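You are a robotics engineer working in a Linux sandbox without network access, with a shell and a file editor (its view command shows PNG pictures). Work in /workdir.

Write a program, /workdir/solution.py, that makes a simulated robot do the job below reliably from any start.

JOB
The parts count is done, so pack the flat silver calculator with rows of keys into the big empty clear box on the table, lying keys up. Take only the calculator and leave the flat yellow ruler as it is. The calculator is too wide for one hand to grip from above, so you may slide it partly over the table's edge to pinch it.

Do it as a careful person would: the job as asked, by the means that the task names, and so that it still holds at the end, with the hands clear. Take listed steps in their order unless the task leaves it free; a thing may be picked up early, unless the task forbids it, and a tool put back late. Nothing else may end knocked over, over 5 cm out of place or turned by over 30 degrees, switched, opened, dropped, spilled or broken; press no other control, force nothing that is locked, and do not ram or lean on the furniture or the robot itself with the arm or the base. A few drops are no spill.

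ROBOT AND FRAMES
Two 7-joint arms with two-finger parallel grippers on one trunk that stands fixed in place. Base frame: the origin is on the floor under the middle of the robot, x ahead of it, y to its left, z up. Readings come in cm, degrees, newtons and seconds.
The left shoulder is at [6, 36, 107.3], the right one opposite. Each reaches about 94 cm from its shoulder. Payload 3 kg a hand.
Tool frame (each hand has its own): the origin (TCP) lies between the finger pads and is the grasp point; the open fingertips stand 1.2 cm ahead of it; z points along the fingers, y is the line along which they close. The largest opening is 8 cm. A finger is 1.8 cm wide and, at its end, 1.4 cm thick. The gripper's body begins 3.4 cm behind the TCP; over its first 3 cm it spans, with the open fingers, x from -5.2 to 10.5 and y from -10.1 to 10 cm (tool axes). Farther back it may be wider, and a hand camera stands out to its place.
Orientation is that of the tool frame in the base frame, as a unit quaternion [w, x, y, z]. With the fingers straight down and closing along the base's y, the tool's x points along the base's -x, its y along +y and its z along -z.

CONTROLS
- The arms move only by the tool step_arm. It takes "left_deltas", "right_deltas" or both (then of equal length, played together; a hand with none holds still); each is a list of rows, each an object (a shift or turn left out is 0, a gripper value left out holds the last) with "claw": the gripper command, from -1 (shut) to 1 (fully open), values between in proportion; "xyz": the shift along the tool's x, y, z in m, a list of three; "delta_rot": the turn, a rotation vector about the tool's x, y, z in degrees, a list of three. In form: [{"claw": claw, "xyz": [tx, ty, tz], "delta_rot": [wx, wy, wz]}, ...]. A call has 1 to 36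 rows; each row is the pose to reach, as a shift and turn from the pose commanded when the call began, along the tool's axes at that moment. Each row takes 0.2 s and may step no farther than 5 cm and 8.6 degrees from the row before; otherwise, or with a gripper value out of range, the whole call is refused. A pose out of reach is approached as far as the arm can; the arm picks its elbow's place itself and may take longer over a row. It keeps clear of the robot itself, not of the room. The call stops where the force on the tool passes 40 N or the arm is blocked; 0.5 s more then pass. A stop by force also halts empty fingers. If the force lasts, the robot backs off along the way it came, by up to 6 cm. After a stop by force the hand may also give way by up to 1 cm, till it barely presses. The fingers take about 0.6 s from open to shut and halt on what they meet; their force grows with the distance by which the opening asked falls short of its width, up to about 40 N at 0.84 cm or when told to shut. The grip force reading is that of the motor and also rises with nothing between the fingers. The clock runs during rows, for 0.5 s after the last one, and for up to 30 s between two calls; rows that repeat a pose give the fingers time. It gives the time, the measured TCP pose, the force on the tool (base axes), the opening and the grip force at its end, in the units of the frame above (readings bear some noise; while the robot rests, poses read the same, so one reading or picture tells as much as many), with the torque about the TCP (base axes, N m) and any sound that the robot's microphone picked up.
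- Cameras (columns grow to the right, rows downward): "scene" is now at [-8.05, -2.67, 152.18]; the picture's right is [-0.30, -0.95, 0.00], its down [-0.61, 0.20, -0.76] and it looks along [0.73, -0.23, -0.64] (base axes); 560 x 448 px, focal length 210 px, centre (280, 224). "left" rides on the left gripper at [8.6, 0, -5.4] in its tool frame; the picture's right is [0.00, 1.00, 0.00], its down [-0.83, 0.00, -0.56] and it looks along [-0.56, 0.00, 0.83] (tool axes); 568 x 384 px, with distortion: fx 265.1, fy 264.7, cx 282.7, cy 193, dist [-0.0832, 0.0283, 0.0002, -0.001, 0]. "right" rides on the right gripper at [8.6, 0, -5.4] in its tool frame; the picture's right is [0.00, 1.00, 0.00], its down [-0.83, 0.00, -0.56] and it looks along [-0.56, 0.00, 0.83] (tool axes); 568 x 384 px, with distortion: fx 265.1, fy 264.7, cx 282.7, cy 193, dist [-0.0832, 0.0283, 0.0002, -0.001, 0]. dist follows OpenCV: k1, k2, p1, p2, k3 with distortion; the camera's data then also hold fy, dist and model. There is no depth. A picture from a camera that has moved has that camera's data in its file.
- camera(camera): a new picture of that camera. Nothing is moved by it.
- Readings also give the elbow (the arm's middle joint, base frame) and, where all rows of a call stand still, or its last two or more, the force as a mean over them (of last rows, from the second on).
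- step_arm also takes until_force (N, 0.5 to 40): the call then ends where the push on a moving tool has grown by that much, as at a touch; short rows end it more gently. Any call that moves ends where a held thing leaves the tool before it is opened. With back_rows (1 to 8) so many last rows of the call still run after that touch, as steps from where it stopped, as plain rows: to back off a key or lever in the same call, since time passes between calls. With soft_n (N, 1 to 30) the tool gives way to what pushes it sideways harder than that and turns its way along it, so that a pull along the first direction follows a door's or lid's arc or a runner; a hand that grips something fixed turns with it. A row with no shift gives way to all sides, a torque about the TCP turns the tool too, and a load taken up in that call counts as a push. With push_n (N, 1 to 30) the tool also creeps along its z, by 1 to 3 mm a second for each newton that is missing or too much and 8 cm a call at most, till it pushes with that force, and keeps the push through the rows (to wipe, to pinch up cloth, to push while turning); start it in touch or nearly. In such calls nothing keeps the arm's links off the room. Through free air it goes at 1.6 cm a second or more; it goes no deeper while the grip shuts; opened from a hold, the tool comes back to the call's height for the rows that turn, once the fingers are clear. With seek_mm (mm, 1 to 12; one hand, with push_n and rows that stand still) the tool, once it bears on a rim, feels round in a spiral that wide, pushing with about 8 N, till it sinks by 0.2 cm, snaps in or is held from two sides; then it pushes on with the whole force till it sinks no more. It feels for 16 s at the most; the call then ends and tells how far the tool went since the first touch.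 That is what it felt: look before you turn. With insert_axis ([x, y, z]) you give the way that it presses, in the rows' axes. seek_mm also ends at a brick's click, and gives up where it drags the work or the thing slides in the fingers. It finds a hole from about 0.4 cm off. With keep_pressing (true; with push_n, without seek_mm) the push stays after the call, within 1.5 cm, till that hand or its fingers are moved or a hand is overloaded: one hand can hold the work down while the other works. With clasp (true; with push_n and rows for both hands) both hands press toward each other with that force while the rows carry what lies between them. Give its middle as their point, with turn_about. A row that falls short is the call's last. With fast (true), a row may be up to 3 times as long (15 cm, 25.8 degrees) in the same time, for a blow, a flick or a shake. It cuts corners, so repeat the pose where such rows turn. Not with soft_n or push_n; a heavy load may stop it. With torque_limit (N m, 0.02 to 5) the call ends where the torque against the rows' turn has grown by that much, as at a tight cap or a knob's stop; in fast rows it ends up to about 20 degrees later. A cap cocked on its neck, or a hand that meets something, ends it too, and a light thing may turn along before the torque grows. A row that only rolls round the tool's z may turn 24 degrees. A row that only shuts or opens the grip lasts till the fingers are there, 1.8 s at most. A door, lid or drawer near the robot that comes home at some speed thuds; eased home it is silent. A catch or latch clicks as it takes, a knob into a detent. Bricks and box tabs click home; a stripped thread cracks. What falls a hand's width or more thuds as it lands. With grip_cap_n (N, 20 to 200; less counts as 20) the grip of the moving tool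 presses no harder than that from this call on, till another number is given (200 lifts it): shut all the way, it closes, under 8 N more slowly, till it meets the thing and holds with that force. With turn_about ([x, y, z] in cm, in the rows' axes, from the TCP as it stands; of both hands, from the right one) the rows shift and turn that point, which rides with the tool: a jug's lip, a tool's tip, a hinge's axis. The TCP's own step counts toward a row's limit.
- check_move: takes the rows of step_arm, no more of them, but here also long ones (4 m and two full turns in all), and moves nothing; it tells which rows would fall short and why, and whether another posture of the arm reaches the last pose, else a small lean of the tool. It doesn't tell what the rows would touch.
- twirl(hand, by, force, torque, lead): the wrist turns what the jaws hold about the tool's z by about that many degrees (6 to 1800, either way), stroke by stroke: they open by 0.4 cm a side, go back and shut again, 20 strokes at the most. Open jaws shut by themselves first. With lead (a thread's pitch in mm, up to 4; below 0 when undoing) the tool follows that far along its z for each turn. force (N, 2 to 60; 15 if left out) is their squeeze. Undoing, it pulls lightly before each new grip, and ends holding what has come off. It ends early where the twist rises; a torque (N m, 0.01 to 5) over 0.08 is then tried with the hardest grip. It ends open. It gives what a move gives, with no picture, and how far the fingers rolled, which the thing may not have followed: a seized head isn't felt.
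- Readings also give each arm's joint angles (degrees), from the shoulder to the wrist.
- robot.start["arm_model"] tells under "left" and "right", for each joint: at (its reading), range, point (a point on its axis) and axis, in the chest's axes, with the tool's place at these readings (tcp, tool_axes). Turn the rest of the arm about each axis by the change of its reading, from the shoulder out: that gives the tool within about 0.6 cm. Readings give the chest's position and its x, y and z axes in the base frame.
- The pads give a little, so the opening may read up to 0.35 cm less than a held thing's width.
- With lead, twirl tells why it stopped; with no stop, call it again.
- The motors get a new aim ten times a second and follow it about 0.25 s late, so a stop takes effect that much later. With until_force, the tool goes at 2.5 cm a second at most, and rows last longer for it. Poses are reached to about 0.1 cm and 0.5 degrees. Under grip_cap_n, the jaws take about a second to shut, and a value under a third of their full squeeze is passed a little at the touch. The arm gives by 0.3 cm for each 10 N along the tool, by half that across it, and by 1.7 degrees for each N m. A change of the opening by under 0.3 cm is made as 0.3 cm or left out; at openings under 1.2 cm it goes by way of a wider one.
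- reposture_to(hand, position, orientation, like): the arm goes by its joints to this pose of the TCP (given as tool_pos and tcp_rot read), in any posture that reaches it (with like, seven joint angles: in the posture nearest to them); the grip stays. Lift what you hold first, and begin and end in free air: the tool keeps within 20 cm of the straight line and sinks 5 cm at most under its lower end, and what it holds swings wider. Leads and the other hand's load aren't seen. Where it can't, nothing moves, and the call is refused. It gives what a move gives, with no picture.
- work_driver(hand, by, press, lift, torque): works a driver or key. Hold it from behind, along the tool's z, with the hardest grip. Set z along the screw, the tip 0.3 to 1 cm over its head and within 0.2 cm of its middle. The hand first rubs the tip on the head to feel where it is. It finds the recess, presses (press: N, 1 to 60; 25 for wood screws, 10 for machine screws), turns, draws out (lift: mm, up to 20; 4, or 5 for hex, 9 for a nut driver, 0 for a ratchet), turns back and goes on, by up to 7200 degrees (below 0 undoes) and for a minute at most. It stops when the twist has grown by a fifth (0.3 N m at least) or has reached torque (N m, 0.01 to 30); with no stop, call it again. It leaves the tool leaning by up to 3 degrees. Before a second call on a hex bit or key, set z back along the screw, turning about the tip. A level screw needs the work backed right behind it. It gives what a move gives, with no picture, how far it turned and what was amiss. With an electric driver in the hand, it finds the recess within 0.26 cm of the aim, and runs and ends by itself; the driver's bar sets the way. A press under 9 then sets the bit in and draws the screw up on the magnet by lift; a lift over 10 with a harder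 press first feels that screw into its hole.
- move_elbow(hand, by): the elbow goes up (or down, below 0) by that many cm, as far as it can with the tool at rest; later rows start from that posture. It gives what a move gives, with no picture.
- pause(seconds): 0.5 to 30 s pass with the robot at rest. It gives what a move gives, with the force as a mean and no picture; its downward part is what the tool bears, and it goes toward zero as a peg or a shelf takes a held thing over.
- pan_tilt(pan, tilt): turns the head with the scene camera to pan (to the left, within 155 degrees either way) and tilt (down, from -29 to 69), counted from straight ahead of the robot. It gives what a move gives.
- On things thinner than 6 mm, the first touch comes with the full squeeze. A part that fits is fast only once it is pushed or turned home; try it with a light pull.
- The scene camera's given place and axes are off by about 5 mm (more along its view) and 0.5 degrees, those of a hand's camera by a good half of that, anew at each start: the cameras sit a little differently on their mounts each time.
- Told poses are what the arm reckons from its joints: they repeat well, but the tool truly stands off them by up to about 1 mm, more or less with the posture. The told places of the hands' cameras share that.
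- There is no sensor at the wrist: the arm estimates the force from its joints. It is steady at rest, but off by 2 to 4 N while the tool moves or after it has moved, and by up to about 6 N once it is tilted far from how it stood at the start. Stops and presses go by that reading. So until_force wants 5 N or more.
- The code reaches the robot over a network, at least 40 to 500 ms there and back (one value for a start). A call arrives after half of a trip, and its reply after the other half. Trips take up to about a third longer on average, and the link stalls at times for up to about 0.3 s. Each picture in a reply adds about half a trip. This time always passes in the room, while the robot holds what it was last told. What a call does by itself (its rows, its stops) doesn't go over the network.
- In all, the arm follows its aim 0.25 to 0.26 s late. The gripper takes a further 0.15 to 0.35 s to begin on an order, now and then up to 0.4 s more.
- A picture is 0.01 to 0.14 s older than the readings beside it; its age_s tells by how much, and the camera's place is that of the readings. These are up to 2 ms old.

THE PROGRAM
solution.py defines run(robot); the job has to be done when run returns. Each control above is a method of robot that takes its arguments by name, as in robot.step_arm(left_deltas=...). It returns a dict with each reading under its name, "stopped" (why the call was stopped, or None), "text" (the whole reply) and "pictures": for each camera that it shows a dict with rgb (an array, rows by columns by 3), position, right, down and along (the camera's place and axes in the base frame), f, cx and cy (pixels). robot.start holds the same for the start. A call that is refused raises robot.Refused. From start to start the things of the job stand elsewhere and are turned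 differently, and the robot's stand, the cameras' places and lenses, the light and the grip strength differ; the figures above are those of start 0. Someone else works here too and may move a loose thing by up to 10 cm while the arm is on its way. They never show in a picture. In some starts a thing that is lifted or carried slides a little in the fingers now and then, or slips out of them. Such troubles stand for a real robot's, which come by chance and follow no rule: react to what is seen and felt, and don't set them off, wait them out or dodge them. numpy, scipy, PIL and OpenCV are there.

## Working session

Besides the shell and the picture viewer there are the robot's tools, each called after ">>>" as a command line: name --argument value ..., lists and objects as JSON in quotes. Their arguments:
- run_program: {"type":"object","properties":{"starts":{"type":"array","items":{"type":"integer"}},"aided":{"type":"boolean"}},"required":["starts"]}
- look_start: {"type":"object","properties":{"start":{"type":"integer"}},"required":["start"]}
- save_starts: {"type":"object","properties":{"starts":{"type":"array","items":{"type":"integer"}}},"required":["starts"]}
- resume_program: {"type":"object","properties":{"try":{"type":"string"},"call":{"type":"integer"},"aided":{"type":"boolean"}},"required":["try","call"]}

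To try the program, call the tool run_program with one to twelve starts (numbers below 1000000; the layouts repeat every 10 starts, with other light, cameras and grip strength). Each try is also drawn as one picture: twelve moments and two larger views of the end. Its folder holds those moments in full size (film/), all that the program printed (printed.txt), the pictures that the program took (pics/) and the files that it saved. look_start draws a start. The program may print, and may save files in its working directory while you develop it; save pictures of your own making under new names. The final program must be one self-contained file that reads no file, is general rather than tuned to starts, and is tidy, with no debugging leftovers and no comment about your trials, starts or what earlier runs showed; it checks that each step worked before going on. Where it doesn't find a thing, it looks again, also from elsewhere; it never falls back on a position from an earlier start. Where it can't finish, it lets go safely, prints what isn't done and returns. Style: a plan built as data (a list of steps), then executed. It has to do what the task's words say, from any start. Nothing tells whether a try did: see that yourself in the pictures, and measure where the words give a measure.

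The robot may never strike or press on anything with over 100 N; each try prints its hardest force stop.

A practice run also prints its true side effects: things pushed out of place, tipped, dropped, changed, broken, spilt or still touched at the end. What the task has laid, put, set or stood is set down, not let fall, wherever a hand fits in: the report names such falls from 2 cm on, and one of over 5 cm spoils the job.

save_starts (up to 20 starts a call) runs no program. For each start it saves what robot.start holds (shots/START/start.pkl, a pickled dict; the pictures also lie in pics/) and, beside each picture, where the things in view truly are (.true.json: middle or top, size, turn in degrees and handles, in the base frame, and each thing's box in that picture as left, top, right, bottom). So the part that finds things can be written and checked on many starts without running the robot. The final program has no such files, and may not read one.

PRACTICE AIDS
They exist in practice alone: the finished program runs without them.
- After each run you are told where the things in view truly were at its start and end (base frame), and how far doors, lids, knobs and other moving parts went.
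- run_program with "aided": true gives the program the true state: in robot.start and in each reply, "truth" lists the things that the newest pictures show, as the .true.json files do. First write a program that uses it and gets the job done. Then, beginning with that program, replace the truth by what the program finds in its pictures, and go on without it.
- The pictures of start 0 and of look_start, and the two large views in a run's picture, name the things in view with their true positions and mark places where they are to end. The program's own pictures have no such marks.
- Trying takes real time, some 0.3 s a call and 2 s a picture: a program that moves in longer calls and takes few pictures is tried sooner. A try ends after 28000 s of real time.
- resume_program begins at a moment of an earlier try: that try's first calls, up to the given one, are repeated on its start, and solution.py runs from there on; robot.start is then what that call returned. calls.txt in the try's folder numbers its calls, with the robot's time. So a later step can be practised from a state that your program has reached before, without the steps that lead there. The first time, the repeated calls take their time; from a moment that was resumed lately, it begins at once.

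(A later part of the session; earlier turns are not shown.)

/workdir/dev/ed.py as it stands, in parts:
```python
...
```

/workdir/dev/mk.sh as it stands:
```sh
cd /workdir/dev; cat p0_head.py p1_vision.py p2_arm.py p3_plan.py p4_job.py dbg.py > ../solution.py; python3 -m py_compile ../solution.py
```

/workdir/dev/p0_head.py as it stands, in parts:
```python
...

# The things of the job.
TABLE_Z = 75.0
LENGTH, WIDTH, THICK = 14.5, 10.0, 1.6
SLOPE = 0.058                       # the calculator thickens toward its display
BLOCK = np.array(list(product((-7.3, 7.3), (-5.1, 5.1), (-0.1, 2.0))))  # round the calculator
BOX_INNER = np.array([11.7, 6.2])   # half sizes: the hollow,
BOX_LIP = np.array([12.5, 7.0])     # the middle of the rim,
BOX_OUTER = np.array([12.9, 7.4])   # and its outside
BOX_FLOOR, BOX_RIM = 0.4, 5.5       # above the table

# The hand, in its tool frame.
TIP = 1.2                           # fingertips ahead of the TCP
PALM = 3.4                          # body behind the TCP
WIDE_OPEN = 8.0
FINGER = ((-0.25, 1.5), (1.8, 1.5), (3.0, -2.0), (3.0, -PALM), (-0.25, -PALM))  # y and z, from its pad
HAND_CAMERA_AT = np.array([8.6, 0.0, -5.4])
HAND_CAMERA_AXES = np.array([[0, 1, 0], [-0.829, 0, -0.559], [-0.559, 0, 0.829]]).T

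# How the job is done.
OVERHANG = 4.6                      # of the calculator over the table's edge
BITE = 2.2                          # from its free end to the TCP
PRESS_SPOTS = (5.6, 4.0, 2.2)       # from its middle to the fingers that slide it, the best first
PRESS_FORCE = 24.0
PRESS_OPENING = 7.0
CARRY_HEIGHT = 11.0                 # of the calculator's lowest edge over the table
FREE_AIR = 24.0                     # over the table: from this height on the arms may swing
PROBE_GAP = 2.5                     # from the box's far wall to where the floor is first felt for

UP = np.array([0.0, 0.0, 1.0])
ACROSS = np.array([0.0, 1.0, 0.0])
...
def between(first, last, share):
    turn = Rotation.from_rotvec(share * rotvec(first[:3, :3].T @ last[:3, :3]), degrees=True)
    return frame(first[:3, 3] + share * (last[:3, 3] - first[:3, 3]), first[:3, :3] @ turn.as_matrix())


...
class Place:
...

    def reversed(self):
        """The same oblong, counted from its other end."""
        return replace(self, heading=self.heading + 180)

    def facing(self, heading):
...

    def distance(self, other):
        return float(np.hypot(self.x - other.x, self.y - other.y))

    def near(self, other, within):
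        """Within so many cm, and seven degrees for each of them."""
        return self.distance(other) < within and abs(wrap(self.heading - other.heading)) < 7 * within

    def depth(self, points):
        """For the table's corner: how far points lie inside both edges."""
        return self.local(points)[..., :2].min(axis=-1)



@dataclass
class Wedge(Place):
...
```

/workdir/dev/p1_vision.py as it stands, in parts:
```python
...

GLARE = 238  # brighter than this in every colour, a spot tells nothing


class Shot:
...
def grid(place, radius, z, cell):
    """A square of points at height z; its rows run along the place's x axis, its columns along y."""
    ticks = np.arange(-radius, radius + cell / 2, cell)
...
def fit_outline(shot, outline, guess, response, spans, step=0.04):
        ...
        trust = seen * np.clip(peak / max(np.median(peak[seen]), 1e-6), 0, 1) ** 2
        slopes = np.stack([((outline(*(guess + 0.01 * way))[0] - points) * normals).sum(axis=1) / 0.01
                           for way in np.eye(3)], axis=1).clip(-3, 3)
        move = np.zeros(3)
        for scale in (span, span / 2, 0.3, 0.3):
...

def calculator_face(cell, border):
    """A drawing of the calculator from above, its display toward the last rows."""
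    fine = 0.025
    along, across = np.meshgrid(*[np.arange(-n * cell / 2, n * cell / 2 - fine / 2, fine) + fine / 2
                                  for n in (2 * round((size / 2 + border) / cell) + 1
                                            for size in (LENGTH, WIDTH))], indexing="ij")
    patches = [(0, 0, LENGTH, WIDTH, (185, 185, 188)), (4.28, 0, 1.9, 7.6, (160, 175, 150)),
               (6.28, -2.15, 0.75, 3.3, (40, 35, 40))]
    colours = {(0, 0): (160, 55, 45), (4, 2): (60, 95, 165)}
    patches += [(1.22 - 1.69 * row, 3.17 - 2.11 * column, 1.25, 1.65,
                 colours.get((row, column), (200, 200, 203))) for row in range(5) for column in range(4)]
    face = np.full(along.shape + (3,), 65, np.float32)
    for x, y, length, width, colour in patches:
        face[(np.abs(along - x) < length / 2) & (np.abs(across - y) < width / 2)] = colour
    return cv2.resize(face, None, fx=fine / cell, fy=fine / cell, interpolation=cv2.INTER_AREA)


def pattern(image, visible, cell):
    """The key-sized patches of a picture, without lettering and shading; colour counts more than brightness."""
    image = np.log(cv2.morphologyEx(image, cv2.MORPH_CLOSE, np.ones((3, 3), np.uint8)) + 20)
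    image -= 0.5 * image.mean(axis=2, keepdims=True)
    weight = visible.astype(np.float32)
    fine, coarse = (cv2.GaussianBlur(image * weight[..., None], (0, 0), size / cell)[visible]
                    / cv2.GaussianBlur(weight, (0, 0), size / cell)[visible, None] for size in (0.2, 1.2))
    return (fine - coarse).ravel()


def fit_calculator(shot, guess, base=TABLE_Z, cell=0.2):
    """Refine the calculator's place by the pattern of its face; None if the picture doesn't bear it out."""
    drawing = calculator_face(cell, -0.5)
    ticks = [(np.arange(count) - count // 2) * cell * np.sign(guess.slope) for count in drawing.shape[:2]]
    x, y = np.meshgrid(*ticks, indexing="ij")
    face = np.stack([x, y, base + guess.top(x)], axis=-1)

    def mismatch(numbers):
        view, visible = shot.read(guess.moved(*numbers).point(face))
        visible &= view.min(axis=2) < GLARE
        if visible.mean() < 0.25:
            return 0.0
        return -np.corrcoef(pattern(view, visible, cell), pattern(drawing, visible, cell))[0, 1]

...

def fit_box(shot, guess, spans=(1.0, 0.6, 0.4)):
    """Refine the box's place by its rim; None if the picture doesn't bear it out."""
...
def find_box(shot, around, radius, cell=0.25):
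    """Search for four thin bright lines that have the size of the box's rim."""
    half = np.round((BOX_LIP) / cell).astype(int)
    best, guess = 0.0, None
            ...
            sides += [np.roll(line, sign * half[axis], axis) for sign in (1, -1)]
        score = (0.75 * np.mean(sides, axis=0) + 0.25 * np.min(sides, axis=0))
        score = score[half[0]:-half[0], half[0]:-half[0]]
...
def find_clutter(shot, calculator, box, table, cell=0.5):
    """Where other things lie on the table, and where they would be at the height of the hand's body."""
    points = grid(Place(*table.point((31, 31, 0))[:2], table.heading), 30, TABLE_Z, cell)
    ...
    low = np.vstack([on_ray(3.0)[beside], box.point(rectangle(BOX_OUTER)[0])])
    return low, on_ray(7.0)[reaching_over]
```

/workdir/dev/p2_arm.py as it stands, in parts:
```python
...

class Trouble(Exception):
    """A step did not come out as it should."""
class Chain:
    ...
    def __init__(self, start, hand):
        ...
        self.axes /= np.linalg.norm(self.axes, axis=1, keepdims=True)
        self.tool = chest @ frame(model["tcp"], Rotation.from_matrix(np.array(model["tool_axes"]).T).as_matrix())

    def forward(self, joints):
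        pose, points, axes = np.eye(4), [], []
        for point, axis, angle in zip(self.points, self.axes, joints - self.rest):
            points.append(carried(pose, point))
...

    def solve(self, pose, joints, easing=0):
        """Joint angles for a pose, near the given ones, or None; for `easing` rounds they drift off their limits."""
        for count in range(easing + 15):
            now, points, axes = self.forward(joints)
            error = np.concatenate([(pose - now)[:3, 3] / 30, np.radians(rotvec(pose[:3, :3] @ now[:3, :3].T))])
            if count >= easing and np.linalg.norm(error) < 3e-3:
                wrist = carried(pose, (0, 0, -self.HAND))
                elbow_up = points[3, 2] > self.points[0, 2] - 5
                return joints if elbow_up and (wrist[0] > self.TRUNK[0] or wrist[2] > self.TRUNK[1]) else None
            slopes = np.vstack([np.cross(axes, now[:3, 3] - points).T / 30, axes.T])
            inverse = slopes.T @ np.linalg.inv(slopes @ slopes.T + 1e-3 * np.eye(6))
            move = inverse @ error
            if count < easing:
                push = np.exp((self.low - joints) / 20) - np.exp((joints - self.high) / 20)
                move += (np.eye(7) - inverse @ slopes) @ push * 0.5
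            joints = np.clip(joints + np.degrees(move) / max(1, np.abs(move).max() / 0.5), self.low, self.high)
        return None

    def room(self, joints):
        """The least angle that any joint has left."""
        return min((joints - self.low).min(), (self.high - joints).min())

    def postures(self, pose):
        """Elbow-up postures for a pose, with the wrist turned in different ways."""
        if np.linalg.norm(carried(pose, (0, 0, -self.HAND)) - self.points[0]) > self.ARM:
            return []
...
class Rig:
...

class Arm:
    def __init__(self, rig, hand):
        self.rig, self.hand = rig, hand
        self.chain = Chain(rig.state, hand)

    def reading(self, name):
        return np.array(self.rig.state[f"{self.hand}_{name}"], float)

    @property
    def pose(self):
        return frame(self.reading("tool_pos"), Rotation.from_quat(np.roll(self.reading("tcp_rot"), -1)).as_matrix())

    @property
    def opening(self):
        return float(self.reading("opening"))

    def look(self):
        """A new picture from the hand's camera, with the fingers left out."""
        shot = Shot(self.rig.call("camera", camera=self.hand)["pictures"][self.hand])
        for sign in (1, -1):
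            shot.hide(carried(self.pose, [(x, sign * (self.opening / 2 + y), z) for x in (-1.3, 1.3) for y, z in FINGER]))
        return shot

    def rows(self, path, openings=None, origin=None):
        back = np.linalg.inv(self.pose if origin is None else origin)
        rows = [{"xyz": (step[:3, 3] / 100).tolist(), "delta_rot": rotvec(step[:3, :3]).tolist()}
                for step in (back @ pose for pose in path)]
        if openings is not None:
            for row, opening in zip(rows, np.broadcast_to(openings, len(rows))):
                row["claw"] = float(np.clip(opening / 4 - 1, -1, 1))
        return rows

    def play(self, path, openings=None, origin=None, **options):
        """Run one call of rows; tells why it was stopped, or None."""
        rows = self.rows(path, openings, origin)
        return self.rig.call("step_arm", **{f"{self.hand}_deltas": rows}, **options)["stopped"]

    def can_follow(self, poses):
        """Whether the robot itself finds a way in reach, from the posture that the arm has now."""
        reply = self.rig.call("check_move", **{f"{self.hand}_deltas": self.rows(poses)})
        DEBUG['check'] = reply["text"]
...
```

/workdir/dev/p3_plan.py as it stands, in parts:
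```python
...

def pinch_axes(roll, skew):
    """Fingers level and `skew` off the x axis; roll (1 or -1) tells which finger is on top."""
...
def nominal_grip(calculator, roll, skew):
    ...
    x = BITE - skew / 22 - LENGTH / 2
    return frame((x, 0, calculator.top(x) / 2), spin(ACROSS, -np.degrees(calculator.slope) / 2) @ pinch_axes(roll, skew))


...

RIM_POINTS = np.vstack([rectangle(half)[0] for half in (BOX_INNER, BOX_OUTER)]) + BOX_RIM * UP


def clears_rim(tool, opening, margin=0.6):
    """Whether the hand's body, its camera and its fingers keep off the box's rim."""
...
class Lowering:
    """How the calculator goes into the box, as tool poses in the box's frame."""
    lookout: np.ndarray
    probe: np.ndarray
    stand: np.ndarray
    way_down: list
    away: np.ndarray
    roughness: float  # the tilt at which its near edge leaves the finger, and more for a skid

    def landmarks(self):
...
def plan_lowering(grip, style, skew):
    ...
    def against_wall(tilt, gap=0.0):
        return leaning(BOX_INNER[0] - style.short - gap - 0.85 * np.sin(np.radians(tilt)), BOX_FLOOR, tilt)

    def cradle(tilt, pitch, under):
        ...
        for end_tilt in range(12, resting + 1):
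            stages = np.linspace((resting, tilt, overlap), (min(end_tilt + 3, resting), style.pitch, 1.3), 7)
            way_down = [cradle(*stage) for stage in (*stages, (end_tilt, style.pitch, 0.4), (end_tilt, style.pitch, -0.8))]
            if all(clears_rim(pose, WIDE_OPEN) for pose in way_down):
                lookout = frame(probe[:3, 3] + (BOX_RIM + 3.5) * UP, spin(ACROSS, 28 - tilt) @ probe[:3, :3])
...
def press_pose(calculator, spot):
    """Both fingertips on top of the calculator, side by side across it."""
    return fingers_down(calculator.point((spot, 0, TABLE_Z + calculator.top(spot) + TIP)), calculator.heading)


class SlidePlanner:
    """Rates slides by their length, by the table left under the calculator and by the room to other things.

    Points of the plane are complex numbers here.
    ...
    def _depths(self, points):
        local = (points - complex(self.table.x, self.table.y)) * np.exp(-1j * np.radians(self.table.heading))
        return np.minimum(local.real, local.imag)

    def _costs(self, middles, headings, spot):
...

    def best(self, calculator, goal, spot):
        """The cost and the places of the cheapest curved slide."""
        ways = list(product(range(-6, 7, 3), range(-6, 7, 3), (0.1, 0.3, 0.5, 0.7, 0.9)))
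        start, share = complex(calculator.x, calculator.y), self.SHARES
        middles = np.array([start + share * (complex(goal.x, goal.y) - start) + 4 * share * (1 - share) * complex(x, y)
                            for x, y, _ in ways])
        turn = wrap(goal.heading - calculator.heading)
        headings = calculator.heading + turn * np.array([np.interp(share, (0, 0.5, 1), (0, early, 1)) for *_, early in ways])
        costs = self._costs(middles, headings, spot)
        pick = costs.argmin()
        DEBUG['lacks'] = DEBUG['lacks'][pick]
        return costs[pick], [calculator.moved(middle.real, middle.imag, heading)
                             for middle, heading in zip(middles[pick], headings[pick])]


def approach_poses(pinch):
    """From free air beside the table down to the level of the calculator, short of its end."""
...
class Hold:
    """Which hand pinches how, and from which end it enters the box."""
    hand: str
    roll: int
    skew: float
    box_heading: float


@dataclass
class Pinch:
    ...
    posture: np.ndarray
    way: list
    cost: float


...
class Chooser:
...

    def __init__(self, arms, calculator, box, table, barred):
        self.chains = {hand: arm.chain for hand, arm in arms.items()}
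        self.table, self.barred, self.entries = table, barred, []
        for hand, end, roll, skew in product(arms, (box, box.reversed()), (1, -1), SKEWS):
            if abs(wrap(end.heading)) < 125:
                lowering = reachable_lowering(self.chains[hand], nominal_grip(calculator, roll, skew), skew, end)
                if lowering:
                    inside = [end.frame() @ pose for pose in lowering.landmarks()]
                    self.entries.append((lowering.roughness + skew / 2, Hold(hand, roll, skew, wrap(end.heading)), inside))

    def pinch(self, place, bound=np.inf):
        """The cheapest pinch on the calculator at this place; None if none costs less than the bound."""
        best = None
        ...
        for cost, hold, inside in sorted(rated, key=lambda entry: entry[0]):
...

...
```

```bash
cd /workdir/dev; mkdir -p old; cp p[0-4]*.py old/; python3 - <<'E'
from ed import *
# ---- head
f='p0_head.py'
sub(f,'''        return self.local(points)[..., :2].min(axis=-1)



''','''        return self.local(points)[..., :2].min(axis=-1)


''')
cut(f,'# The things of the job.','UP = np.array','''# The things of the job.
TABLE_Z = 75.0
LENGTH, WIDTH, THICK = 14.5, 10.0, 1.6
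SLOPE = 0.058                       # the calculator thickens toward its display
BOX_INNER = np.array([11.7, 6.2])   # half sizes: the hollow,
BOX_LIP = np.array([12.5, 7.0])     # the middle of the rim,
BOX_OUTER = np.array([12.9, 7.4])   # and its outside
BOX_FLOOR, BOX_RIM = 0.4, 5.5       # above the table

# The hand, in its tool frame.
TIP = 1.2                           # fingertips ahead of the TCP
PALM = 3.4                          # body behind the TCP
WIDE_OPEN = 8.0
FINGER = ((-0.25, 1.5), (1.8, 1.5), (3.0, -2.0), (3.0, -PALM), (-0.25, -PALM))  # y from its pad, z
HAND_CAMERA_AT = np.array([8.6, 0.0, -5.4])
HAND_CAMERA_AXES = np.array([[0, 1, 0], [-0.829, 0, -0.559], [-0.559, 0, 0.829]]).T

# How the job is done.
OVERHANG = 4.6                      # of the calculator over the table's edge
BITE = 2.2                          # from its free end to the TCP
PRESS_SPOTS = (5.6, 4.0, 2.2)       # from its middle to the fingers that slide it, the best first
PRESS_FORCE = 24.0                  # N; enough for it to turn with the fingers
PRESS_OPENING = 7.0
CARRY_HEIGHT = 11.0                 # of the calculator's lowest edge over the table
FREE_AIR = 21.0                     # of the TCP over the work: from here on the arms may swing
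PROBE_GAP = 2.5                     # from the box's far wall to where the floor is first felt for
ATTEMPTS = 6

''')
sub(f,'''    turn = Rotation.from_rotvec(share * rotvec(first[:3, :3].T @ last[:3, :3]), degrees=True)
    return frame(first[:3, 3] + share * (last[:3, 3] - first[:3, 3]), first[:3, :3] @ turn.as_matrix())
''','''    turn = Rotation.from_rotvec(share * rotvec(first[:3, :3].T @ last[:3, :3]), degrees=True)
    return frame(first[:3, 3] + share * (last - first)[:3, 3], first[:3, :3] @ turn.as_matrix())
''')
sub(f,'''        return self.distance(other) < within and abs(wrap(self.heading - other.heading)) < 7 * within
''','''        turn = abs(wrap(self.heading - other.heading))
        return self.distance(other) < within and turn < 7 * within
''')
sub(f,'''    def distance(self, other):
        return float(np.hypot(self.x - other.x, self.y - other.y))

''','')
sub(f,'return self.distance(other) < within and','return np.hypot(self.x - other.x, self.y - other.y) < within and')
sub(f,'''    def reversed(self):
        return Wedge(self.x, self.y, self.heading + 180, -self.slope)
''','''    def reversed(self):
        return Wedge(self.x, self.y, self.heading + 180, -self.slope)

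''')

# ---- vision
f='p1_vision.py'
sub(f,'''    """A square of points at height z; its rows run along the place's x axis, its columns along y."""''',
      '''    """A square of points at height z, its rows counted along the place's x, its columns along y."""''')
sub(f,'''        slopes = np.stack([((outline(*(guess + 0.01 * way))[0] - points) * normals).sum(axis=1) / 0.01
                           for way in np.eye(3)], axis=1).clip(-3, 3)
''','''        nudged = np.array([outline(*(guess + 0.01 * way))[0] for way in np.eye(3)])
        slopes = (((nudged - points) * normals).sum(axis=2).T / 0.01).clip(-3, 3)
''')
cut(f,'def calculator_face','def fit_box','''def calculator_face(cell, border):
    """A drawing of the calculator from above, its display toward the last rows."""
    fine = 0.025
    halves = [(round((size / 2 + border) / cell) + 0.5) * cell for size in (LENGTH, WIDTH)]
    along, across = np.meshgrid(*[np.arange(fine / 2 - half, half, fine) for half in halves], indexing="ij")
    body = (0, 0, LENGTH, WIDTH, (185, 185, 188))
    display = (4.28, 0, 1.9, 7.6, (160, 175, 150))
    solar_cell = (6.28, -2.15, 0.75, 3.3, (40, 35, 40))
    coloured = {(0, 0): (160, 55, 45), (4, 2): (60, 95, 165)}
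    keys = [(1.22 - 1.69 * row, 3.17 - 2.11 * column, 1.25, 1.65, coloured.get((row, column), (200, 200, 203)))
            for row, column in product(range(5), range(4))]
    face = np.full(along.shape + (3,), 65, np.float32)
    for x, y, length, width, colour in (body, display, solar_cell, *keys):
        face[(np.abs(along - x) < length / 2) & (np.abs(across - y) < width / 2)] = colour
    return cv2.resize(face, None, fx=fine / cell, fy=fine / cell, interpolation=cv2.INTER_AREA)


def pattern(image, visible, cell):
    """A picture's key-sized patches, without lettering and shading; colour counts more than brightness."""
    image = np.log(cv2.morphologyEx(image, cv2.MORPH_CLOSE, np.ones((3, 3), np.uint8)) + 20)
    image -= 0.5 * image.mean(axis=2, keepdims=True)
    weight = visible.astype(np.float32)

    def blurred(size):
        total = cv2.GaussianBlur(image * weight[..., None], (0, 0), size / cell)
        return total[visible] / cv2.GaussianBlur(weight, (0, 0), size / cell)[visible, None]

    return (blurred(0.2) - blurred(1.2)).ravel()


def fit_calculator(shot, guess, base=TABLE_Z, likeness=LIKENESS, cell=0.2):
    """Refine the calculator's place by the pattern of its face; None if the picture doesn't bear it out."""
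    drawing = calculator_face(cell, -0.5)
    ticks = [(np.arange(count) - count // 2) * cell * np.sign(guess.slope) for count in drawing.shape[:2]]
    x, y = np.meshgrid(*ticks, indexing="ij")
    face = np.stack([x, y, base + guess.top(x)], axis=-1)

    def mismatch(numbers):
        view, visible = shot.read(guess.moved(*numbers).point(face))
        visible &= view.min(axis=2) < GLARE
        if visible.mean() < 0.25:
            return 0.0
        return -np.corrcoef(pattern(view, visible, cell), pattern(drawing, visible, cell))[0, 1]

    shifts = np.linspace(-1.4, 1.4, 5)
    nearby = np.array([guess.x, guess.y, guess.heading]) + list(product(shifts, shifts, (-4, 4)))
    simplex = min(nearby, key=mismatch) + [(0, 0, 0), (0.4, 0, 0), (0, 0.4, 0), (0, 0, 4)]
    best = minimize(mismatch, simplex[0], method="Nelder-Mead",
                    options={"initial_simplex": simplex, "xatol": 0.02, "fatol": 1e-3})
    DEBUG['fit'] = round(-float(best.fun), 2)
    return guess.moved(*best.x) if -best.fun > likeness else None


def find_calculator(shot, around, radius, base=TABLE_Z, cell=0.25):
    """Search for the calculator, keys up; the fainter the match, the better its face has to fit."""
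    framed, inner = calculator_face(cell, 0.75), calculator_face(cell, -0.5)
    inset = (np.array(framed.shape[:2]) - inner.shape[:2]) // 2
    best, guess = 0.0, None
    for heading in range(0, 180, 5):
        points = grid(Place(around.x, around.y, heading), radius + 8, base + THICK, cell)
        view, _ = shot.read(points)
        for half_turn, order in ((0, 1), (180, -1)):
            whole, face = (cv2.matchTemplate(view, part[::order, ::order].copy(), cv2.TM_CCOEFF_NORMED)
                           for part in (framed, inner))
            face = face[inset[0]:-inset[0], inset[1]:-inset[1]]
            score = 0.25 * whole + 0.75 * np.minimum(whole, face)
            row, column = np.unravel_index(score.argmax(), score.shape)
            if score[row, column] > best:
                middle = points[row + framed.shape[0] // 2, column + framed.shape[1] // 2]
                best, guess = score[row, column], Wedge(middle[0], middle[1], heading + half_turn)
    DEBUG['calc'] = best
    return fit_calculator(shot, guess, base, max(LIKENESS, 1.2 - best)) if guess else None


''')
sub(f,'''GLARE = 238  # brighter than this in every colour, a spot tells nothing
''','''GLARE = 238      # brighter than this in every colour, a spot tells nothing
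LIKENESS = 0.46  # the least correlation between the calculator's face and its drawing
''')
sub(f,'np.round((BOX_LIP) / cell)','np.round(BOX_LIP / cell)')
sub(f,'score = (0.75 * np.mean(sides, axis=0) + 0.25 * np.min(sides, axis=0))','score = 0.75 * np.mean(sides, axis=0) + 0.25 * np.min(sides, axis=0)')
sub(f,'''    """Where other things lie on the table, and where they would be at the height of the hand's body."""''',
      '''    """Where other things stand on the table: at the height of the calculator, and of the hand's body."""''')
sub(f,'''    return low, on_ray(7.0)[reaching_over]
''','''    return low, on_ray(7.0)[reaching_over]

''')

# ---- arms
f='p2_arm.py'
sub(f,'''        self.tool = chest @ frame(model["tcp"], Rotation.from_matrix(np.array(model["tool_axes"]).T).as_matrix())
''','''        tool_axes = Rotation.from_matrix(np.array(model["tool_axes"]).T).as_matrix()
        self.tool = chest @ frame(model["tcp"], tool_axes)
''')
sub(f,'''    def forward(self, joints):
''','''    def forward(self, joints):
        """The tool's pose, and a point on each joint's axis with its direction."""
''')
cut(f,'    def solve(self','    def room','''    def solve(self, pose, joints, easing=0):
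        """Joint angles for a pose, near the given ones, or None.

        For `easing` rounds the joints also drift away from their limits.
        """
        for count in range(easing + 15):
            now, points, axes = self.forward(joints)
            turn = np.radians(rotvec(pose[:3, :3] @ now[:3, :3].T))
            error = np.concatenate([(pose - now)[:3, 3] / 30, turn])
            if count >= easing and np.linalg.norm(error) < 3e-3:
                wrist = carried(pose, (0, 0, -self.HAND))
                elbow_up = points[3, 2] > self.points[0, 2] - 5
                off_trunk = wrist[0] > self.TRUNK[0] or wrist[2] > self.TRUNK[1]
                return joints if elbow_up and off_trunk else None
            slopes = np.vstack([np.cross(axes, now[:3, 3] - points).T / 30, axes.T])
            inverse = slopes.T @ np.linalg.inv(slopes @ slopes.T + 1e-3 * np.eye(6))
            move = inverse @ error
            if count < easing:
                push = np.exp((self.low - joints) / 20) - np.exp((joints - self.high) / 20)
                move += (np.eye(7) - inverse @ slopes) @ push * 0.5
            move /= max(1, np.abs(move).max() / 0.5)
            joints = np.clip(joints + np.degrees(move), self.low, self.high)
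        return None

''')
cut(f,'class Arm:',None,'''class Arm:
    """Moves of one arm, given as tool poses in the base frame."""

    def __init__(self, rig, hand):
        self.rig, self.hand = rig, hand
        self.chain = Chain(rig.state, hand)

    def reading(self, name):
        return np.array(self.rig.state[f"{self.hand}_{name}"], float)

    @property
    def pose(self):
        axes = Rotation.from_quat(np.roll(self.reading("tcp_rot"), -1)).as_matrix()
        return frame(self.reading("tool_pos"), axes)

    @property
    def opening(self):
        return float(self.reading("opening"))

    @property
    def joints(self):
        return self.reading("joint angles")

    def look(self):
        """A new picture from the hand's camera, with the fingers left out."""
        shot = Shot(self.rig.call("camera", camera=self.hand)["pictures"][self.hand])
        for sign in (1, -1):
            finger = [(x, sign * (self.opening / 2 + y), z) for x in (-1.3, 1.3) for y, z in FINGER]
            shot.hide(carried(self.pose, finger))
        return shot

    def rows(self, path, openings=None, origin=None):
        """A path as the argument that step_arm and check_move take."""
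        back = np.linalg.inv(self.pose if origin is None else origin)
        rows = [{"xyz": (step[:3, 3] / 100).tolist(), "delta_rot": rotvec(step[:3, :3]).tolist()}
                for step in (back @ pose for pose in path)]
        if openings is not None:
            for row, opening in zip(rows, np.broadcast_to(openings, len(rows))):
                row["claw"] = float(np.clip(2 * opening / WIDE_OPEN - 1, -1, 1))
        return {f"{self.hand}_deltas": rows}

    def run(self, control, **arguments):
        """A call that has to run to its end."""
        if stopped := self.rig.call(control, **arguments)["stopped"]:
            raise Trouble(f"the {self.hand} arm was stopped ({stopped})")

    def can_follow(self, poses):
        """Whether the robot itself finds a way in reach, from the posture that the arm has now."""
        return "fall short" not in self.rig.call("check_move", **self.rows(poses))["text"]

    def move(self, *poses, opening=None, cm=4.0, degrees=7.0, within=1.5):
        """Go through poses by rows of so many cm and degrees; falling short of the last is trouble."""
        path = subdivide([self.pose, *poses], cm, degrees)
        count = min(MAX_ROWS, int(170 / degrees))
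        for first in range(0, len(path), count):
            self.run("step_arm", **self.rows(path[first:first + count], opening))
        distance, angle = apart(self.pose, poses[-1])
        if distance > within or angle > 4 * within:
            raise Trouble(f"the {self.hand} arm fell {distance:.1f} cm and {angle:.0f} degrees short")

    def drag(self, way, force):
        """Bear down and keep pressing along a way.

        The arm gives under the load, so the rows count from the way and not from its readings.
        """
        path = [self.pose] + [way[0]] * 5 + subdivide(way, 0.8, 3.5)
        for first in range(0, len(path) - 1, MAX_ROWS):
            origin, *leg = path[first:first + MAX_ROWS + 1]
            self.run("step_arm", **self.rows(leg, origin=origin), push_n=force)

    def touch(self, pose, force=6.0):
        """Creep toward a pose; tells whether something was met."""
        path = subdivide([self.pose, pose], 0.3, 2)[:MAX_ROWS]
        return bool(self.rig.call("step_arm", **self.rows(path), until_force=force)["stopped"])

    def set_jaws(self, opening):
        self.rig.call("step_arm", **self.rows([self.pose] * 6, opening))

    def swing(self, pose, joints=None, then=()):
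        """Go to a pose through free air, into the given posture or the handiest for the poses then due."""
        def handiness(posture):
            return min(self.chain.trace(posture, then), 25) - 0.01 * np.abs(posture - self.joints).sum()

        if joints is None:
            joints = max(self.chain.postures(pose), key=handiness, default=self.joints)
        orientation = np.roll(Rotation.from_matrix(pose[:3, :3]).as_quat(), 1)
        self.run("reposture_to", hand=self.hand, position=pose[:3, 3].tolist(),
                 orientation=orientation.tolist(), like=joints.tolist())

    def rise(self, z):
        if self.pose[2, 3] < z - 1:
            self.move(raised(self.pose, z - self.pose[2, 3]), within=8)

    def park(self):
        aside = fingers_down((42, 48 * SIDE[self.hand], 108), 0)
        if max(apart(self.pose, aside)) > 3:
            self.swing(aside)

''')
sub(f,'''class Trouble(Exception):''','''MAX_ROWS = 36


class Trouble(Exception):''')

# ---- planning
f='p3_plan.py'
sub(f,'''    return frame((x, 0, calculator.top(x) / 2), spin(ACROSS, -np.degrees(calculator.slope) / 2) @ pinch_axes(roll, skew))
''','''    axes = spin(ACROSS, -np.degrees(calculator.slope) / 2) @ pinch_axes(roll, skew)
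    return frame((x, 0, calculator.top(x) / 2), axes)
''')
sub(f,'''RIM_POINTS = np.vstack([rectangle(half)[0] for half in (BOX_INNER, BOX_OUTER)]) + BOX_RIM * UP


''','')
sub(f,'''def pinch_axes(roll, skew):''','''RIM_POINTS = np.vstack([rectangle(half)[0] for half in (BOX_INNER, BOX_OUTER)]) + BOX_RIM * UP


def pinch_axes(roll, skew):''')
sub(f,'''    lookout: np.ndarray
    probe: np.ndarray
    stand: np.ndarray
    way_down: list
    away: np.ndarray
    roughness: float  # the tilt at which its near edge leaves the finger, and more for a skid
''','''    lookout: np.ndarray  # over the box, with its rim in view
    probe: np.ndarray    # the far end on the floor, well off the wall
    stand: np.ndarray    # the far end on the floor, by the wall
    way_down: list       # with open jaws, the near edge on the lower finger
    away: np.ndarray
    roughness: float     # the tilt at which the near edge leaves the finger, and more for a skid
''')
sub(f,'''        return leaning(BOX_INNER[0] - style.short - gap - 0.85 * np.sin(np.radians(tilt)), BOX_FLOOR, tilt)
''','''        foot = BOX_INNER[0] - style.short - gap - 0.85 * np.sin(np.radians(tilt))
        return leaning(foot, BOX_FLOOR, tilt)
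''')
sub(f,'''            stages = np.linspace((resting, tilt, overlap), (min(end_tilt + 3, resting), style.pitch, 1.3), 7)
            way_down = [cradle(*stage) for stage in (*stages, (end_tilt, style.pitch, 0.4), (end_tilt, style.pitch, -0.8))]
''','''            sinking = np.linspace((resting, tilt, overlap), (min(end_tilt + 3, resting), style.pitch, 1.3), 7)
            leaving = [(end_tilt, style.pitch, under) for under in (0.4, -0.8)]
            way_down = [cradle(*stage) for stage in (*sinking, *leaving)]
''')
sub(f,'''    return fingers_down(calculator.point((spot, 0, TABLE_Z + calculator.top(spot) + TIP)), calculator.heading)
''','''    point = calculator.point((spot, 0, TABLE_Z + calculator.top(spot) + TIP))
    return fingers_down(point, calculator.heading)
''')
sub(f,'''    """Rates slides by their length, by the table left under the calculator and by the room to other things.
''','''    """Rates slides by their length, the table left under the calculator and the room to other things.
''')
sub(f,'''        local = (points - complex(self.table.x, self.table.y)) * np.exp(-1j * np.radians(self.table.heading))
        return np.minimum(local.real, local.imag)
''','''        return self.table.depth(np.stack([points.real, points.imag, 0 * points.real], axis=-1))
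''')
cut(f,'    def best(self','def approach_poses','''    def best(self, calculator, goal, spot):
        """The cost and the places of the cheapest slide, among ways that bulge and turn early or late."""
        ways = list(product(range(-6, 7, 3), range(-6, 7, 3), (0.1, 0.3, 0.5, 0.7, 0.9)))
        start, share = complex(calculator.x, calculator.y), self.SHARES
        straight = start + share * (complex(goal.x, goal.y) - start)
        middles = np.array([straight + 4 * share * (1 - share) * complex(x, y) for x, y, _ in ways])
        turned = np.array([np.interp(share, (0, 0.5, 1), (0, early, 1)) for *_, early in ways])
        headings = calculator.heading + turned * wrap(goal.heading - calculator.heading)
        costs = self._costs(middles, headings, spot)
        pick = costs.argmin()
        DEBUG['lacks'] = DEBUG['lacks'][pick]
        return costs[pick], [calculator.moved(middle.real, middle.imag, heading)
                             for middle, heading in zip(middles[pick], headings[pick])]


''')
sub(f,'''    hand: str
    spot: float
    first: Wedge
    last: Wedge
    cost: float
''','''    """Which hand presses where on the calculator, and from which place to which it goes."""
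    hand: str
    spot: float
    first: Wedge
    last: Wedge
''')
sub(f,'''    way: list
    cost: float
''','''    way: list
    cost: float
''')
cut(f,'    def __init__(self, arms, calculator',None,'''    def __init__(self, arms, calculator, box, table, barred):
        self.chains = {hand: arm.chain for hand, arm in arms.items()}
        self.table, self.barred, self.entries = table, barred, []
        ends = [end for end in (box, box.reversed()) if abs(wrap(end.heading)) < 125]
        for hand, end, roll, skew in product(arms, ends, (1, -1), SKEWS):
            lowering = reachable_lowering(self.chains[hand], nominal_grip(calculator, roll, skew), skew, end)
            if lowering:
                hold = Hold(hand, roll, skew, wrap(end.heading))
                inside = [end.frame() @ pose for pose in lowering.landmarks()]
                self.entries.append((lowering.roughness + skew / 2, hold, inside))

    def is_barred(self, hold, place):
        return any((hold.hand, hold.roll) == (other.hand, other.roll) and place.near(there, 3)
                   for other, there in self.barred)

    def pinch(self, place, bound=np.inf):
        """The cheapest pinch on the calculator at this place; None if none costs less than the bound."""
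        best = None
        rated = [(cost + abs(hold.box_heading - wrap(place.heading)) / 30, hold, inside)
                 for cost, hold, inside in self.entries if not self.is_barred(hold, place)]
        for cost, hold, inside in sorted(rated, key=lambda entry: entry[0]):
            if cost > bound:
                break
            grip = nominal_grip(place, hold.roll, hold.skew)
            pose, chain = place.frame() @ grip, self.chains[hold.hand]
            if self.table.depth(carried(pose, [(10.5, 0, -PALM), (-5.2, 0, -PALM)])).max() > -1.5:
                continue
            way = [*approach_poses(pose), pose, *lift_poses(place, grip), *inside]
            for posture in chain.postures(way[0]):
                room = chain.trace(posture, way[1:])
                total = cost + max(22 - room, 0) ** 2 / 16
                if room > 2 and total < bound:
                    best, bound = Pinch(hold, posture, way, total), total
                    DEBUG['lowering'] = cost, room
        return best

    def sliding_hand(self, way, preferred):
        """A hand that can follow a slide, or None."""
        for hand in sorted(self.chains, key=lambda name: name != preferred):
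            chain = self.chains[hand]
            if any(chain.trace(joints, way) > 10 for joints in chain.postures(raised(way[0], FREE_AIR))):
                return hand
        return None

    def slide(self, calculator, planner):
        """The slide that costs least together with the pinch after it; None if there is none."""
        options = []
        for edge, along, slant in product((0, 1), range(8, 30, 2), (0, 22, -22)):
            goal = edge_place(self.table, edge, along, slant)
            for first in (calculator, calculator.reversed()):
                rated = [(spot, *planner.best(first, goal, spot)) for spot in PRESS_SPOTS]
                spot, cost, places = min(rated, key=lambda option: option[1])
                options.append((cost + abs(slant) / 11, spot, places))
        best, bound = None, np.inf
        for cost, spot, places in sorted(options, key=lambda option: option[0]):
            pinch = self.pinch(places[-1], bound - cost)
            hand = pinch and self.sliding_hand([press_pose(place, spot) for place in places[::3]], pinch.hold.hand)
            if hand:
                best, bound = Slide(hand, spot, places[0], places[-1]), cost + pinch.cost
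                DEBUG['pinch'] = pinch, DEBUG['lowering']
        return best

''')
E
cat > p4_job.py <<'E'

# --------------------------------------------------------------------- job

# The hand that looks, its camera's place and the point that it looks at.
VIEWS = (("right", (63, 3, 128), (66, 3, 75)),
         ("right", (47, 8, 124), (62, 6, 75)),
         ("right", (57, -14, 122), (70, 0, 75)),
         ("left", (60, 12, 126), (69, 0, 75)),
         ("left", (56, 24, 122), (66, 6, 75)))


class Job:
    """What is known so far, and the steps that the plan is made of."""

    def __init__(self, robot):
        self.rig = Rig(robot)
        self.arm = self.rig.arms["right"]
        self.calculator = self.box = self.table = None
        self.planner = self.chooser = self.push = self.hold = self.lowering = None
        self.barred = []   # holds that the robot found out of reach, with their places
        self.grip = None   # while the calculator is held
        self.way_out = []  # poses that free the fingers
        self.packed = False

    def use(self, hand):
        """Work with one hand from here on, the other out of its way."""
        for other in self.rig.arms.values():
            if other.hand != hand:
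                other.park()
        self.arm = self.rig.arms[hand]

    def in_box(self, pose):
        return self.box.frame() @ pose

    def lies_in_box(self, calculator):
        outline = calculator.point(rectangle((LENGTH / 2, WIDTH / 2), corner=0.5)[0])
        return (np.abs(self.box.local(outline)[:, :2]) < BOX_INNER + 1.0).all()

    def see_calculator(self, expected, within):
        """Where the working hand's camera shows the calculator, which has to be near the place expected."""
        found = fit_calculator(self.arm.look(), expected)
        LOG(self, 'see', found, expected, DEBUG['fit'])
        if found is None or not found.near(expected, within):
            raise Trouble("the calculator is not where it was expected")
        return found

    def slide_poses(self, first):
        _, places = self.planner.best(first, self.push.last, self.push.spot)
        return [press_pose(place, self.push.spot) for place in places]

    def check_hold(self):
        if abs(self.arm.opening - self.calculator.top(BITE - LENGTH / 2)) > 0.45:
            self.grip = None
            raise Trouble(f"it is not between the jaws, which are {self.arm.opening:.1f} cm apart")

    def plan_way_in(self):
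        arm = self.arm
        self.lowering = reachable_lowering(arm.chain, self.grip, self.hold.skew, self.box, [arm.joints])
        if self.lowering is None:
            raise Trouble("the box is out of reach")

    def feel_floor(self, pose):
        """Come down on the box's floor; the height of the touch tells how far the grip has slid."""
        met = self.arm.touch(raised(pose, -1.0))
        self.arm.look()  #DEV
        self.check_hold()
        steepness = -(pose @ np.linalg.inv(self.grip))[2, 0]
        slid = (self.arm.pose[2, 3] - pose[2, 3] + 0.1) / steepness
        LOG(self, 'floor', met, slid, np.linalg.inv(self.grip)[:3, 3])
        if not met or not -1.2 < slid < 3.0:
            raise Trouble("its far end did not come down on the box's floor")
        self.grip = frame((-slid, 0, 0)) @ self.grip

    def put_back(self):
        """Lay the held calculator down where it was taken, along the way that it came."""
        arm, way = self.arm, lift_poses(self.calculator, self.grip)
        if np.linalg.norm((arm.pose - way[-1])[:2, 3]) > 5:
            arm.move(raised(arm.pose, (way[-1] - arm.pose)[2, 3]), way[-1], cm=2, degrees=5, within=3)
        above = [pose for pose in way[1:] if pose[2, 3] < arm.pose[2, 3]]
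        arm.move(*reversed(above), way[0], cm=1.5, degrees=4)
        arm.touch(raised(way[0], -1.8))
        self.grip = None

    def withdraw(self):
        """Leave nothing in the hand, and take it up into free air."""
        if self.grip is not None:
            self.put_back()
        if self.arm.opening < PRESS_OPENING - 0.5:
            self.arm.set_jaws(PRESS_OPENING)
        if self.way_out and apart(self.arm.pose, self.way_out[0])[0] < 9:
            self.arm.move(*self.way_out, cm=1.5, within=4)
        self.way_out = []
        self.arm.rise(TABLE_Z + FREE_AIR + 3)

    # The steps.

    def survey(self):
        calculator = box = None
        for hand, eye, target in VIEWS:
            self.use(hand)
            self.arm.swing(camera_pose(eye, target, 0))
            shot = self.arm.look()
            calculator = calculator or find_calculator(shot, Place(68, 3, 0), 32)
            box = box or find_box(shot, Place(76, -2, 0), 28)
            if calculator and not self.table:
                self.table = find_table(shot, calculator)
            LOG(self, 'survey', calculator, box, self.table, DEBUG.get('calc'), DEBUG.get('fit'), DEBUG.get('box'), DEBUG.get('boxfit'), DEBUG.get('tablefit'))
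            if calculator and box and self.table:
                self.calculator, self.box = calculator, box
                self.packed = self.lies_in_box(calculator)
                return
        raise Trouble("no view shows the " + ("calculator" if not calculator else "table's edges" if box else "box"))

    def map_clutter(self):
        """Seen from over the table's corner, all that stands on the table shows against its top."""
        eye, target = self.table.point([(0, 0, TABLE_Z + 48), (8, 8, TABLE_Z)])
        self.arm.swing(camera_pose(eye, target, self.table.heading + 45))
        shot = self.arm.look()
        if found := find_calculator(shot, self.calculator, 11):
            self.calculator, self.table = found, find_table(shot, found) or self.table
        LOG(self, 'scan', self.calculator, self.table, DEBUG['fit'], DEBUG.get('tablefit'))
        middle = self.calculator.point((0, 0, 0))
        if self.table.depth(middle) < 0 or (np.abs(self.box.local(middle)[:2]) < BOX_OUTER).all():
            raise Trouble("the calculator does not lie free on the table")
        self.planner = SlidePlanner(self.table, *find_clutter(shot, self.calculator, self.box, self.table))

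    def choose(self):
        self.chooser = Chooser(self.rig.arms, self.calculator, self.box, self.table, self.barred)
        self.push = self.chooser.slide(self.calculator, self.planner)
        if self.push is None:
            raise Trouble("neither arm reaches from the table's edge into the box")
        LOG(self, 'method', self.push, DEBUG['pinch'][0].hold, DEBUG['pinch'][1], truth=False)
        self.use(self.push.hand)

    def press(self):
        arm, way = self.arm, self.slide_poses(self.push.first)
        LOG(self, 'slide', DEBUG['lacks'], truth=False)
        arm.swing(raised(way[0], FREE_AIR), then=way[::3])
        arm.move(raised(way[0], 9), opening=PRESS_OPENING)
        self.calculator = self.see_calculator(self.push.first, 2.0)
        contact = press_pose(self.calculator, self.push.spot)
        arm.move(raised(contact, 5), raised(contact, 2), cm=2)
        met = arm.touch(raised(contact, -0.8))
        LOG(self, 'touch', met, arm.pose[2, 3] - contact[2, 3], truth=False)
        if not met or abs(arm.pose[2, 3] - contact[2, 3]) > 0.6:
            raise Trouble("the fingers did not meet its top")
        self.see_calculator(self.calculator, 1.2)

    def slide(self):
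        arm, way = self.arm, self.slide_poses(self.calculator)
        arm.drag(way, PRESS_FORCE)
        arm.move(raised(arm.pose, 3.5), cm=0.7, within=3)
        arm.move(raised(way[-1], FREE_AIR) @ frame((self.push.spot, 0, 0)), within=5)
        self.calculator = self.see_calculator(self.push.last, 2.0)
        if abs(self.table.depth(self.calculator.point((-LENGTH / 2, 0, 0))) + OVERHANG) > 1.2:
            raise Trouble("it does not stand out over the edge as far as it should")

    def line_up(self):
        while pinch := self.chooser.pinch(self.calculator):
            self.use(pinch.hold.hand)
            self.arm.swing(pinch.way[0], pinch.posture)
            if self.arm.can_follow(pinch.way[1:]):
                self.hold, self.box = pinch.hold, self.box.facing(pinch.hold.box_heading)
                LOG(self, 'lined', pinch.hold, DEBUG['lowering'], truth=False)
                return
            LOG(self, 'barred', pinch.hold, self.rig.state['text'], truth=False)
            self.barred.append((pinch.hold, self.calculator))
        raise Trouble("neither arm reaches from there into the box")

    def pinch(self):
        arm, lying = self.arm, raised(self.calculator.frame(), 0.1)
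        pinch = lying @ nominal_grip(self.calculator, self.hold.roll, self.hold.skew)
        _, ready = approach_poses(pinch)
        arm.move(raised(ready, 12), opening=6)
        self.see_calculator(self.calculator, 2.5)
        arm.move(ready)
        self.way_out = [ready]
        arm.move(pinch @ frame((0, 0, -4)), cm=1.5)
        if arm.touch(pinch, 8):
            arm.move(arm.pose @ frame((0, 0, -0.3)))
            LOG(self, 'bumped', apart(arm.pose, pinch))
        if apart(arm.pose, pinch)[0] > 1.3:
            raise Trouble("the fingers met something before they were round its end")
        arm.set_jaws(0)
        arm.look()  #DEV
        LOG(self, 'pinched')
        self.grip = np.linalg.inv(lying) @ arm.pose
        self.check_hold()

    def carry(self):
        arm = self.arm
        arm.move(*lift_poses(self.calculator, self.grip), cm=1.5, degrees=4)
        arm.look()  #DEV
        LOG(self, 'lifted')
        self.check_hold()
        self.plan_way_in()
        arm.move(self.in_box(self.lowering.lookout), cm=2, degrees=5)
        self.check_hold()
        shot = arm.look()
        corners = list(product((-7.3, 7.3), (-5.1, 5.1), (-0.1, 2.0)))
        shot.hide(carried(arm.pose @ np.linalg.inv(self.grip), corners))
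        box = fit_box(shot, self.box)
        LOG(self, 'hover', self.lowering.roughness, box, DEBUG['boxfit'])
        if box is None:
            raise Trouble("the box is not where it was")
        self.box = box

    def stand(self):
        arm, probe = self.arm, self.in_box(self.lowering.probe)
        arm.move(raised(probe, BOX_RIM + 3.5), raised(probe, BOX_RIM + 1.5), cm=2, degrees=5)
        self.feel_floor(probe)
        self.plan_way_in()
        stand = self.in_box(self.lowering.stand)
        arm.move(raised(arm.pose, 0.9), raised(stand, 0.6), cm=0.6, degrees=2)
        self.feel_floor(stand)

    def lower(self):
        arm, way = self.arm, [self.in_box(pose) for pose in self.lowering.way_down]
        self.grip, self.way_out = None, [way[-1], self.in_box(self.lowering.away)]
        path = [between(arm.pose, way[0], share ** 2) for share in np.linspace(0, 1, 12)]
        arm.run("step_arm", **arm.rows(path, np.linspace(arm.opening + 0.5, WIDE_OPEN, len(path))))
        arm.look()  #DEV
        LOG(self, 'opened')
        arm.move(*way[1:-2], cm=0.3, degrees=2)
        arm.look()  #DEV
        LOG(self, 'low')
        arm.move(*way[-2:], cm=0.25)
        self.withdraw()

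    def inspect(self):
        middle = self.box.point((0, 0, TABLE_Z))
        self.arm.swing(camera_pose(middle + (-14, 0, 40), middle, 0))
        shot = self.arm.look()
        self.box = find_box(shot, self.box, 6) or self.box
        found = find_calculator(shot, self.box, 8, TABLE_Z + BOX_FLOOR)
        LOG(self, 'end', found, DEBUG['calc'], DEBUG['fit'], self.box)
        if found is None or not self.lies_in_box(found):
            raise Trouble("it is not to be seen there")
        self.packed = True


PLAN = [
    ("find the calculator, the box and the table's edges", Job.survey),
    ("see what else lies in the way", Job.map_clutter),
    ("choose where to slide the calculator", Job.choose),
    ("put two fingertips on the calculator", Job.press),
    ("slide the calculator partly over the edge", Job.slide),
    ("bring a hand beside the table", Job.line_up),
    ("pinch the calculator's free end", Job.pinch),
    ("carry the calculator over the box", Job.carry),
    ("stand the calculator's far end in the box", Job.stand),
    ("lower the calculator's near end and let go", Job.lower),
    ("see the calculator lie keys up in the box", Job.inspect),
]


def execute(plan, job):
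    """Go through the steps till the calculator is packed or one of them fails."""
    for aim, step in plan:
        try:
            step(job)
        except Trouble as trouble:
            print(f"Could not {aim}: {trouble}.")
            LOG(job, 'TROUBLE', aim, trouble)
            return
        if job.packed:
            return


def run(robot):
    job = Job(robot)
    for _ in range(ATTEMPTS):
        execute(PLAN, job)
        if job.packed:
            print("The calculator lies keys up in the box.")
            return
        try:
            job.withdraw()
        except Trouble as trouble:
            print(f"Could not withdraw the hand: {trouble}.")
            break
    print("Not done: the calculator is not packed into the box.")
E
cat > fin.sh <<'E'
cd /workdir/dev; cat p0_head.py p1_vision.py p2_arm.py p3_plan.py p4_job.py | grep -v -E "^\s*(LOG\(|DEBUG\[)|#DEV" > final.py; python3 -m py_compile final.py; grep -n -E "LOG|DEBUG|truth|open\(" final.py; awk 'length>110{print FILENAME": "FNR": "length}' final.py; python3 -m pyflakes final.py 2>/dev/null; wc -l final.py
E
sh fin.sh; sh mk.sh; sed -i 's/slide {m.cost:.1f}/slide {o[0]:.1f}/; s/(m.cost,p.cost/(o[0],p.cost/' tp.py; python3 tp.py; python3 - <<'E'
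import numpy as np
A={'DEBUG':{}};B={'DEBUG':{}}
exec(open('old/p0_head.py').read()+open('old/p1_vision.py').read(),A); exec(open('p0_head.py').read()+open('p1_vision.py').read(),B)
for a in ((.2,-.5),(.25,.75),(.25,-.5)): x,y=A['calculator_face'](*a),B['calculator_face'](*a); print(x.shape,y.shape,abs(x-y).max())
E
```

```text
final.py: 282: 111
final.py: 938: 115
final.py: 1050: 117
1202 final.py
0 rr 4.0 roll 1 skew 0 [12.7 29.9] [23.   2.5] hd 67 box 45 slide 13.4 turn 100 [ 1.   1.8  3.8  1.9 17.4] [True, True] 3.8s
1 lr 5.6 roll 1 skew 0 [12.7 22.5] [15.   2.5] hd 67 box 88 slide 6.0 turn 162 [ 2.4  3.1  5.5  2.5 23.9] [True, True] 8.7s
2 rr 5.6 roll 1 skew 0 [12.3 19.5] [17.   2.5] hd 67 box 76 slide 5.0 turn 106 [ 4.7  2.6  6.   2.5 20.2] [True, True] 7.8s
3 ll 5.6 roll -1 skew 0 [12.9 18.9] [2.5 7. ] hd -67 box -93 slide 28.6 turn -25 [ 2.7  0.2  4.8  2.5 11.3] [True, True] 4.0s
4 ll 5.6 roll -1 skew 15 [19.6 10. ] [20.   2.6] hd 45 box 48 slide 2.9 turn 89 [ 2.1  6.1  4.6  2.6 11.4] [True, True] 7.5s
5 rr 5.6 roll 1 skew 0 [12.2 18.3] [26.   2.6] hd 45 box 51 slide 5.7 turn 81 [ 2.5  2.1  4.4  2.2 18.7] [True, True] 3.6s
6 lr 5.6 roll 1 skew 0 [12.1 24.5] [17.   2.5] hd 67 box 65 slide 2.7 turn -5 [ 4.9  6.4  7.6  2.5 10.6] [True, True] 5.8s
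7 ll 5.6 roll -1 skew 15 [20.7 30.7] [2.5 9. ] hd -67 box -32 slide 2.4 turn 32 [3.8 3.1 4.2 2.5 8.2] [True, True] 6.1s
8 rr 5.6 roll 1 skew 0 [12.1 19.7] [ 2.5 13. ] hd -23 box -26 slide 1.9 turn -3 [7.7 4.5 7.6 2.5 7.5] [True, True] 6.4s
9 rl 5.6 roll -1 skew 15 [20.  22.6] [20.   2.6] hd 45 box 59 slide 5.6 turn -45 [ 6.8  3.7  4.6  2.6 22.3] [True, True] 17.6s
(69, 45, 3) (69, 45, 3) 0.0
(65, 47, 3) (65, 47, 3) 0.0
(55, 37, 3) (55, 37, 3) 0.0
```

```bash
cd /workdir/dev; python3 - <<'E'
from ed import *
sub('p1_vision.py','''    keys = [(1.22 - 1.69 * row, 3.17 - 2.11 * column, 1.25, 1.65, coloured.get((row, column), (200, 200, 203)))
            for row, column in product(range(5), range(4))]
''','''    keys = [(1.22 - 1.69 * row, 3.17 - 2.11 * column, 1.25, 1.65,
             coloured.get((row, column), (200, 200, 203))) for row, column in product(range(5), range(4))]
''')
sub('p3_plan.py','''            hand = pinch and self.sliding_hand([press_pose(place, spot) for place in places[::3]], pinch.hold.hand)
            if hand:
''','''            if pinch and (hand := self.sliding_hand(places, spot, pinch.hold.hand)):
''')
sub('p3_plan.py','''    def sliding_hand(self, way, preferred):
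        """A hand that can follow a slide, or None."""
''','''    def sliding_hand(self, places, spot, preferred):
        """A hand that can slide the calculator through these places, or None."""
        way = [press_pose(place, spot) for place in places[::3]]
''')
sub('p4_job.py','''        raise Trouble("no view shows the " + ("calculator" if not calculator else "table's edges" if box else "box"))
''','''        missing = "calculator" if not calculator else "box" if not box else "table's edges"
        raise Trouble(f"no view shows the {missing}")
''')
E
sh fin.sh; sh mk.sh; cat >> ../solution.py <<'E'
_stand = Job.stand; N = [0]
def stand(self):
    N[0] += 1
    _stand(self)
    if N[0] == 1: raise Trouble("forced at floor")
PLAN[[s for a, s in PLAN].index(_stand)] = ("stand", stand)
E
```

```text
1203 final.py
```

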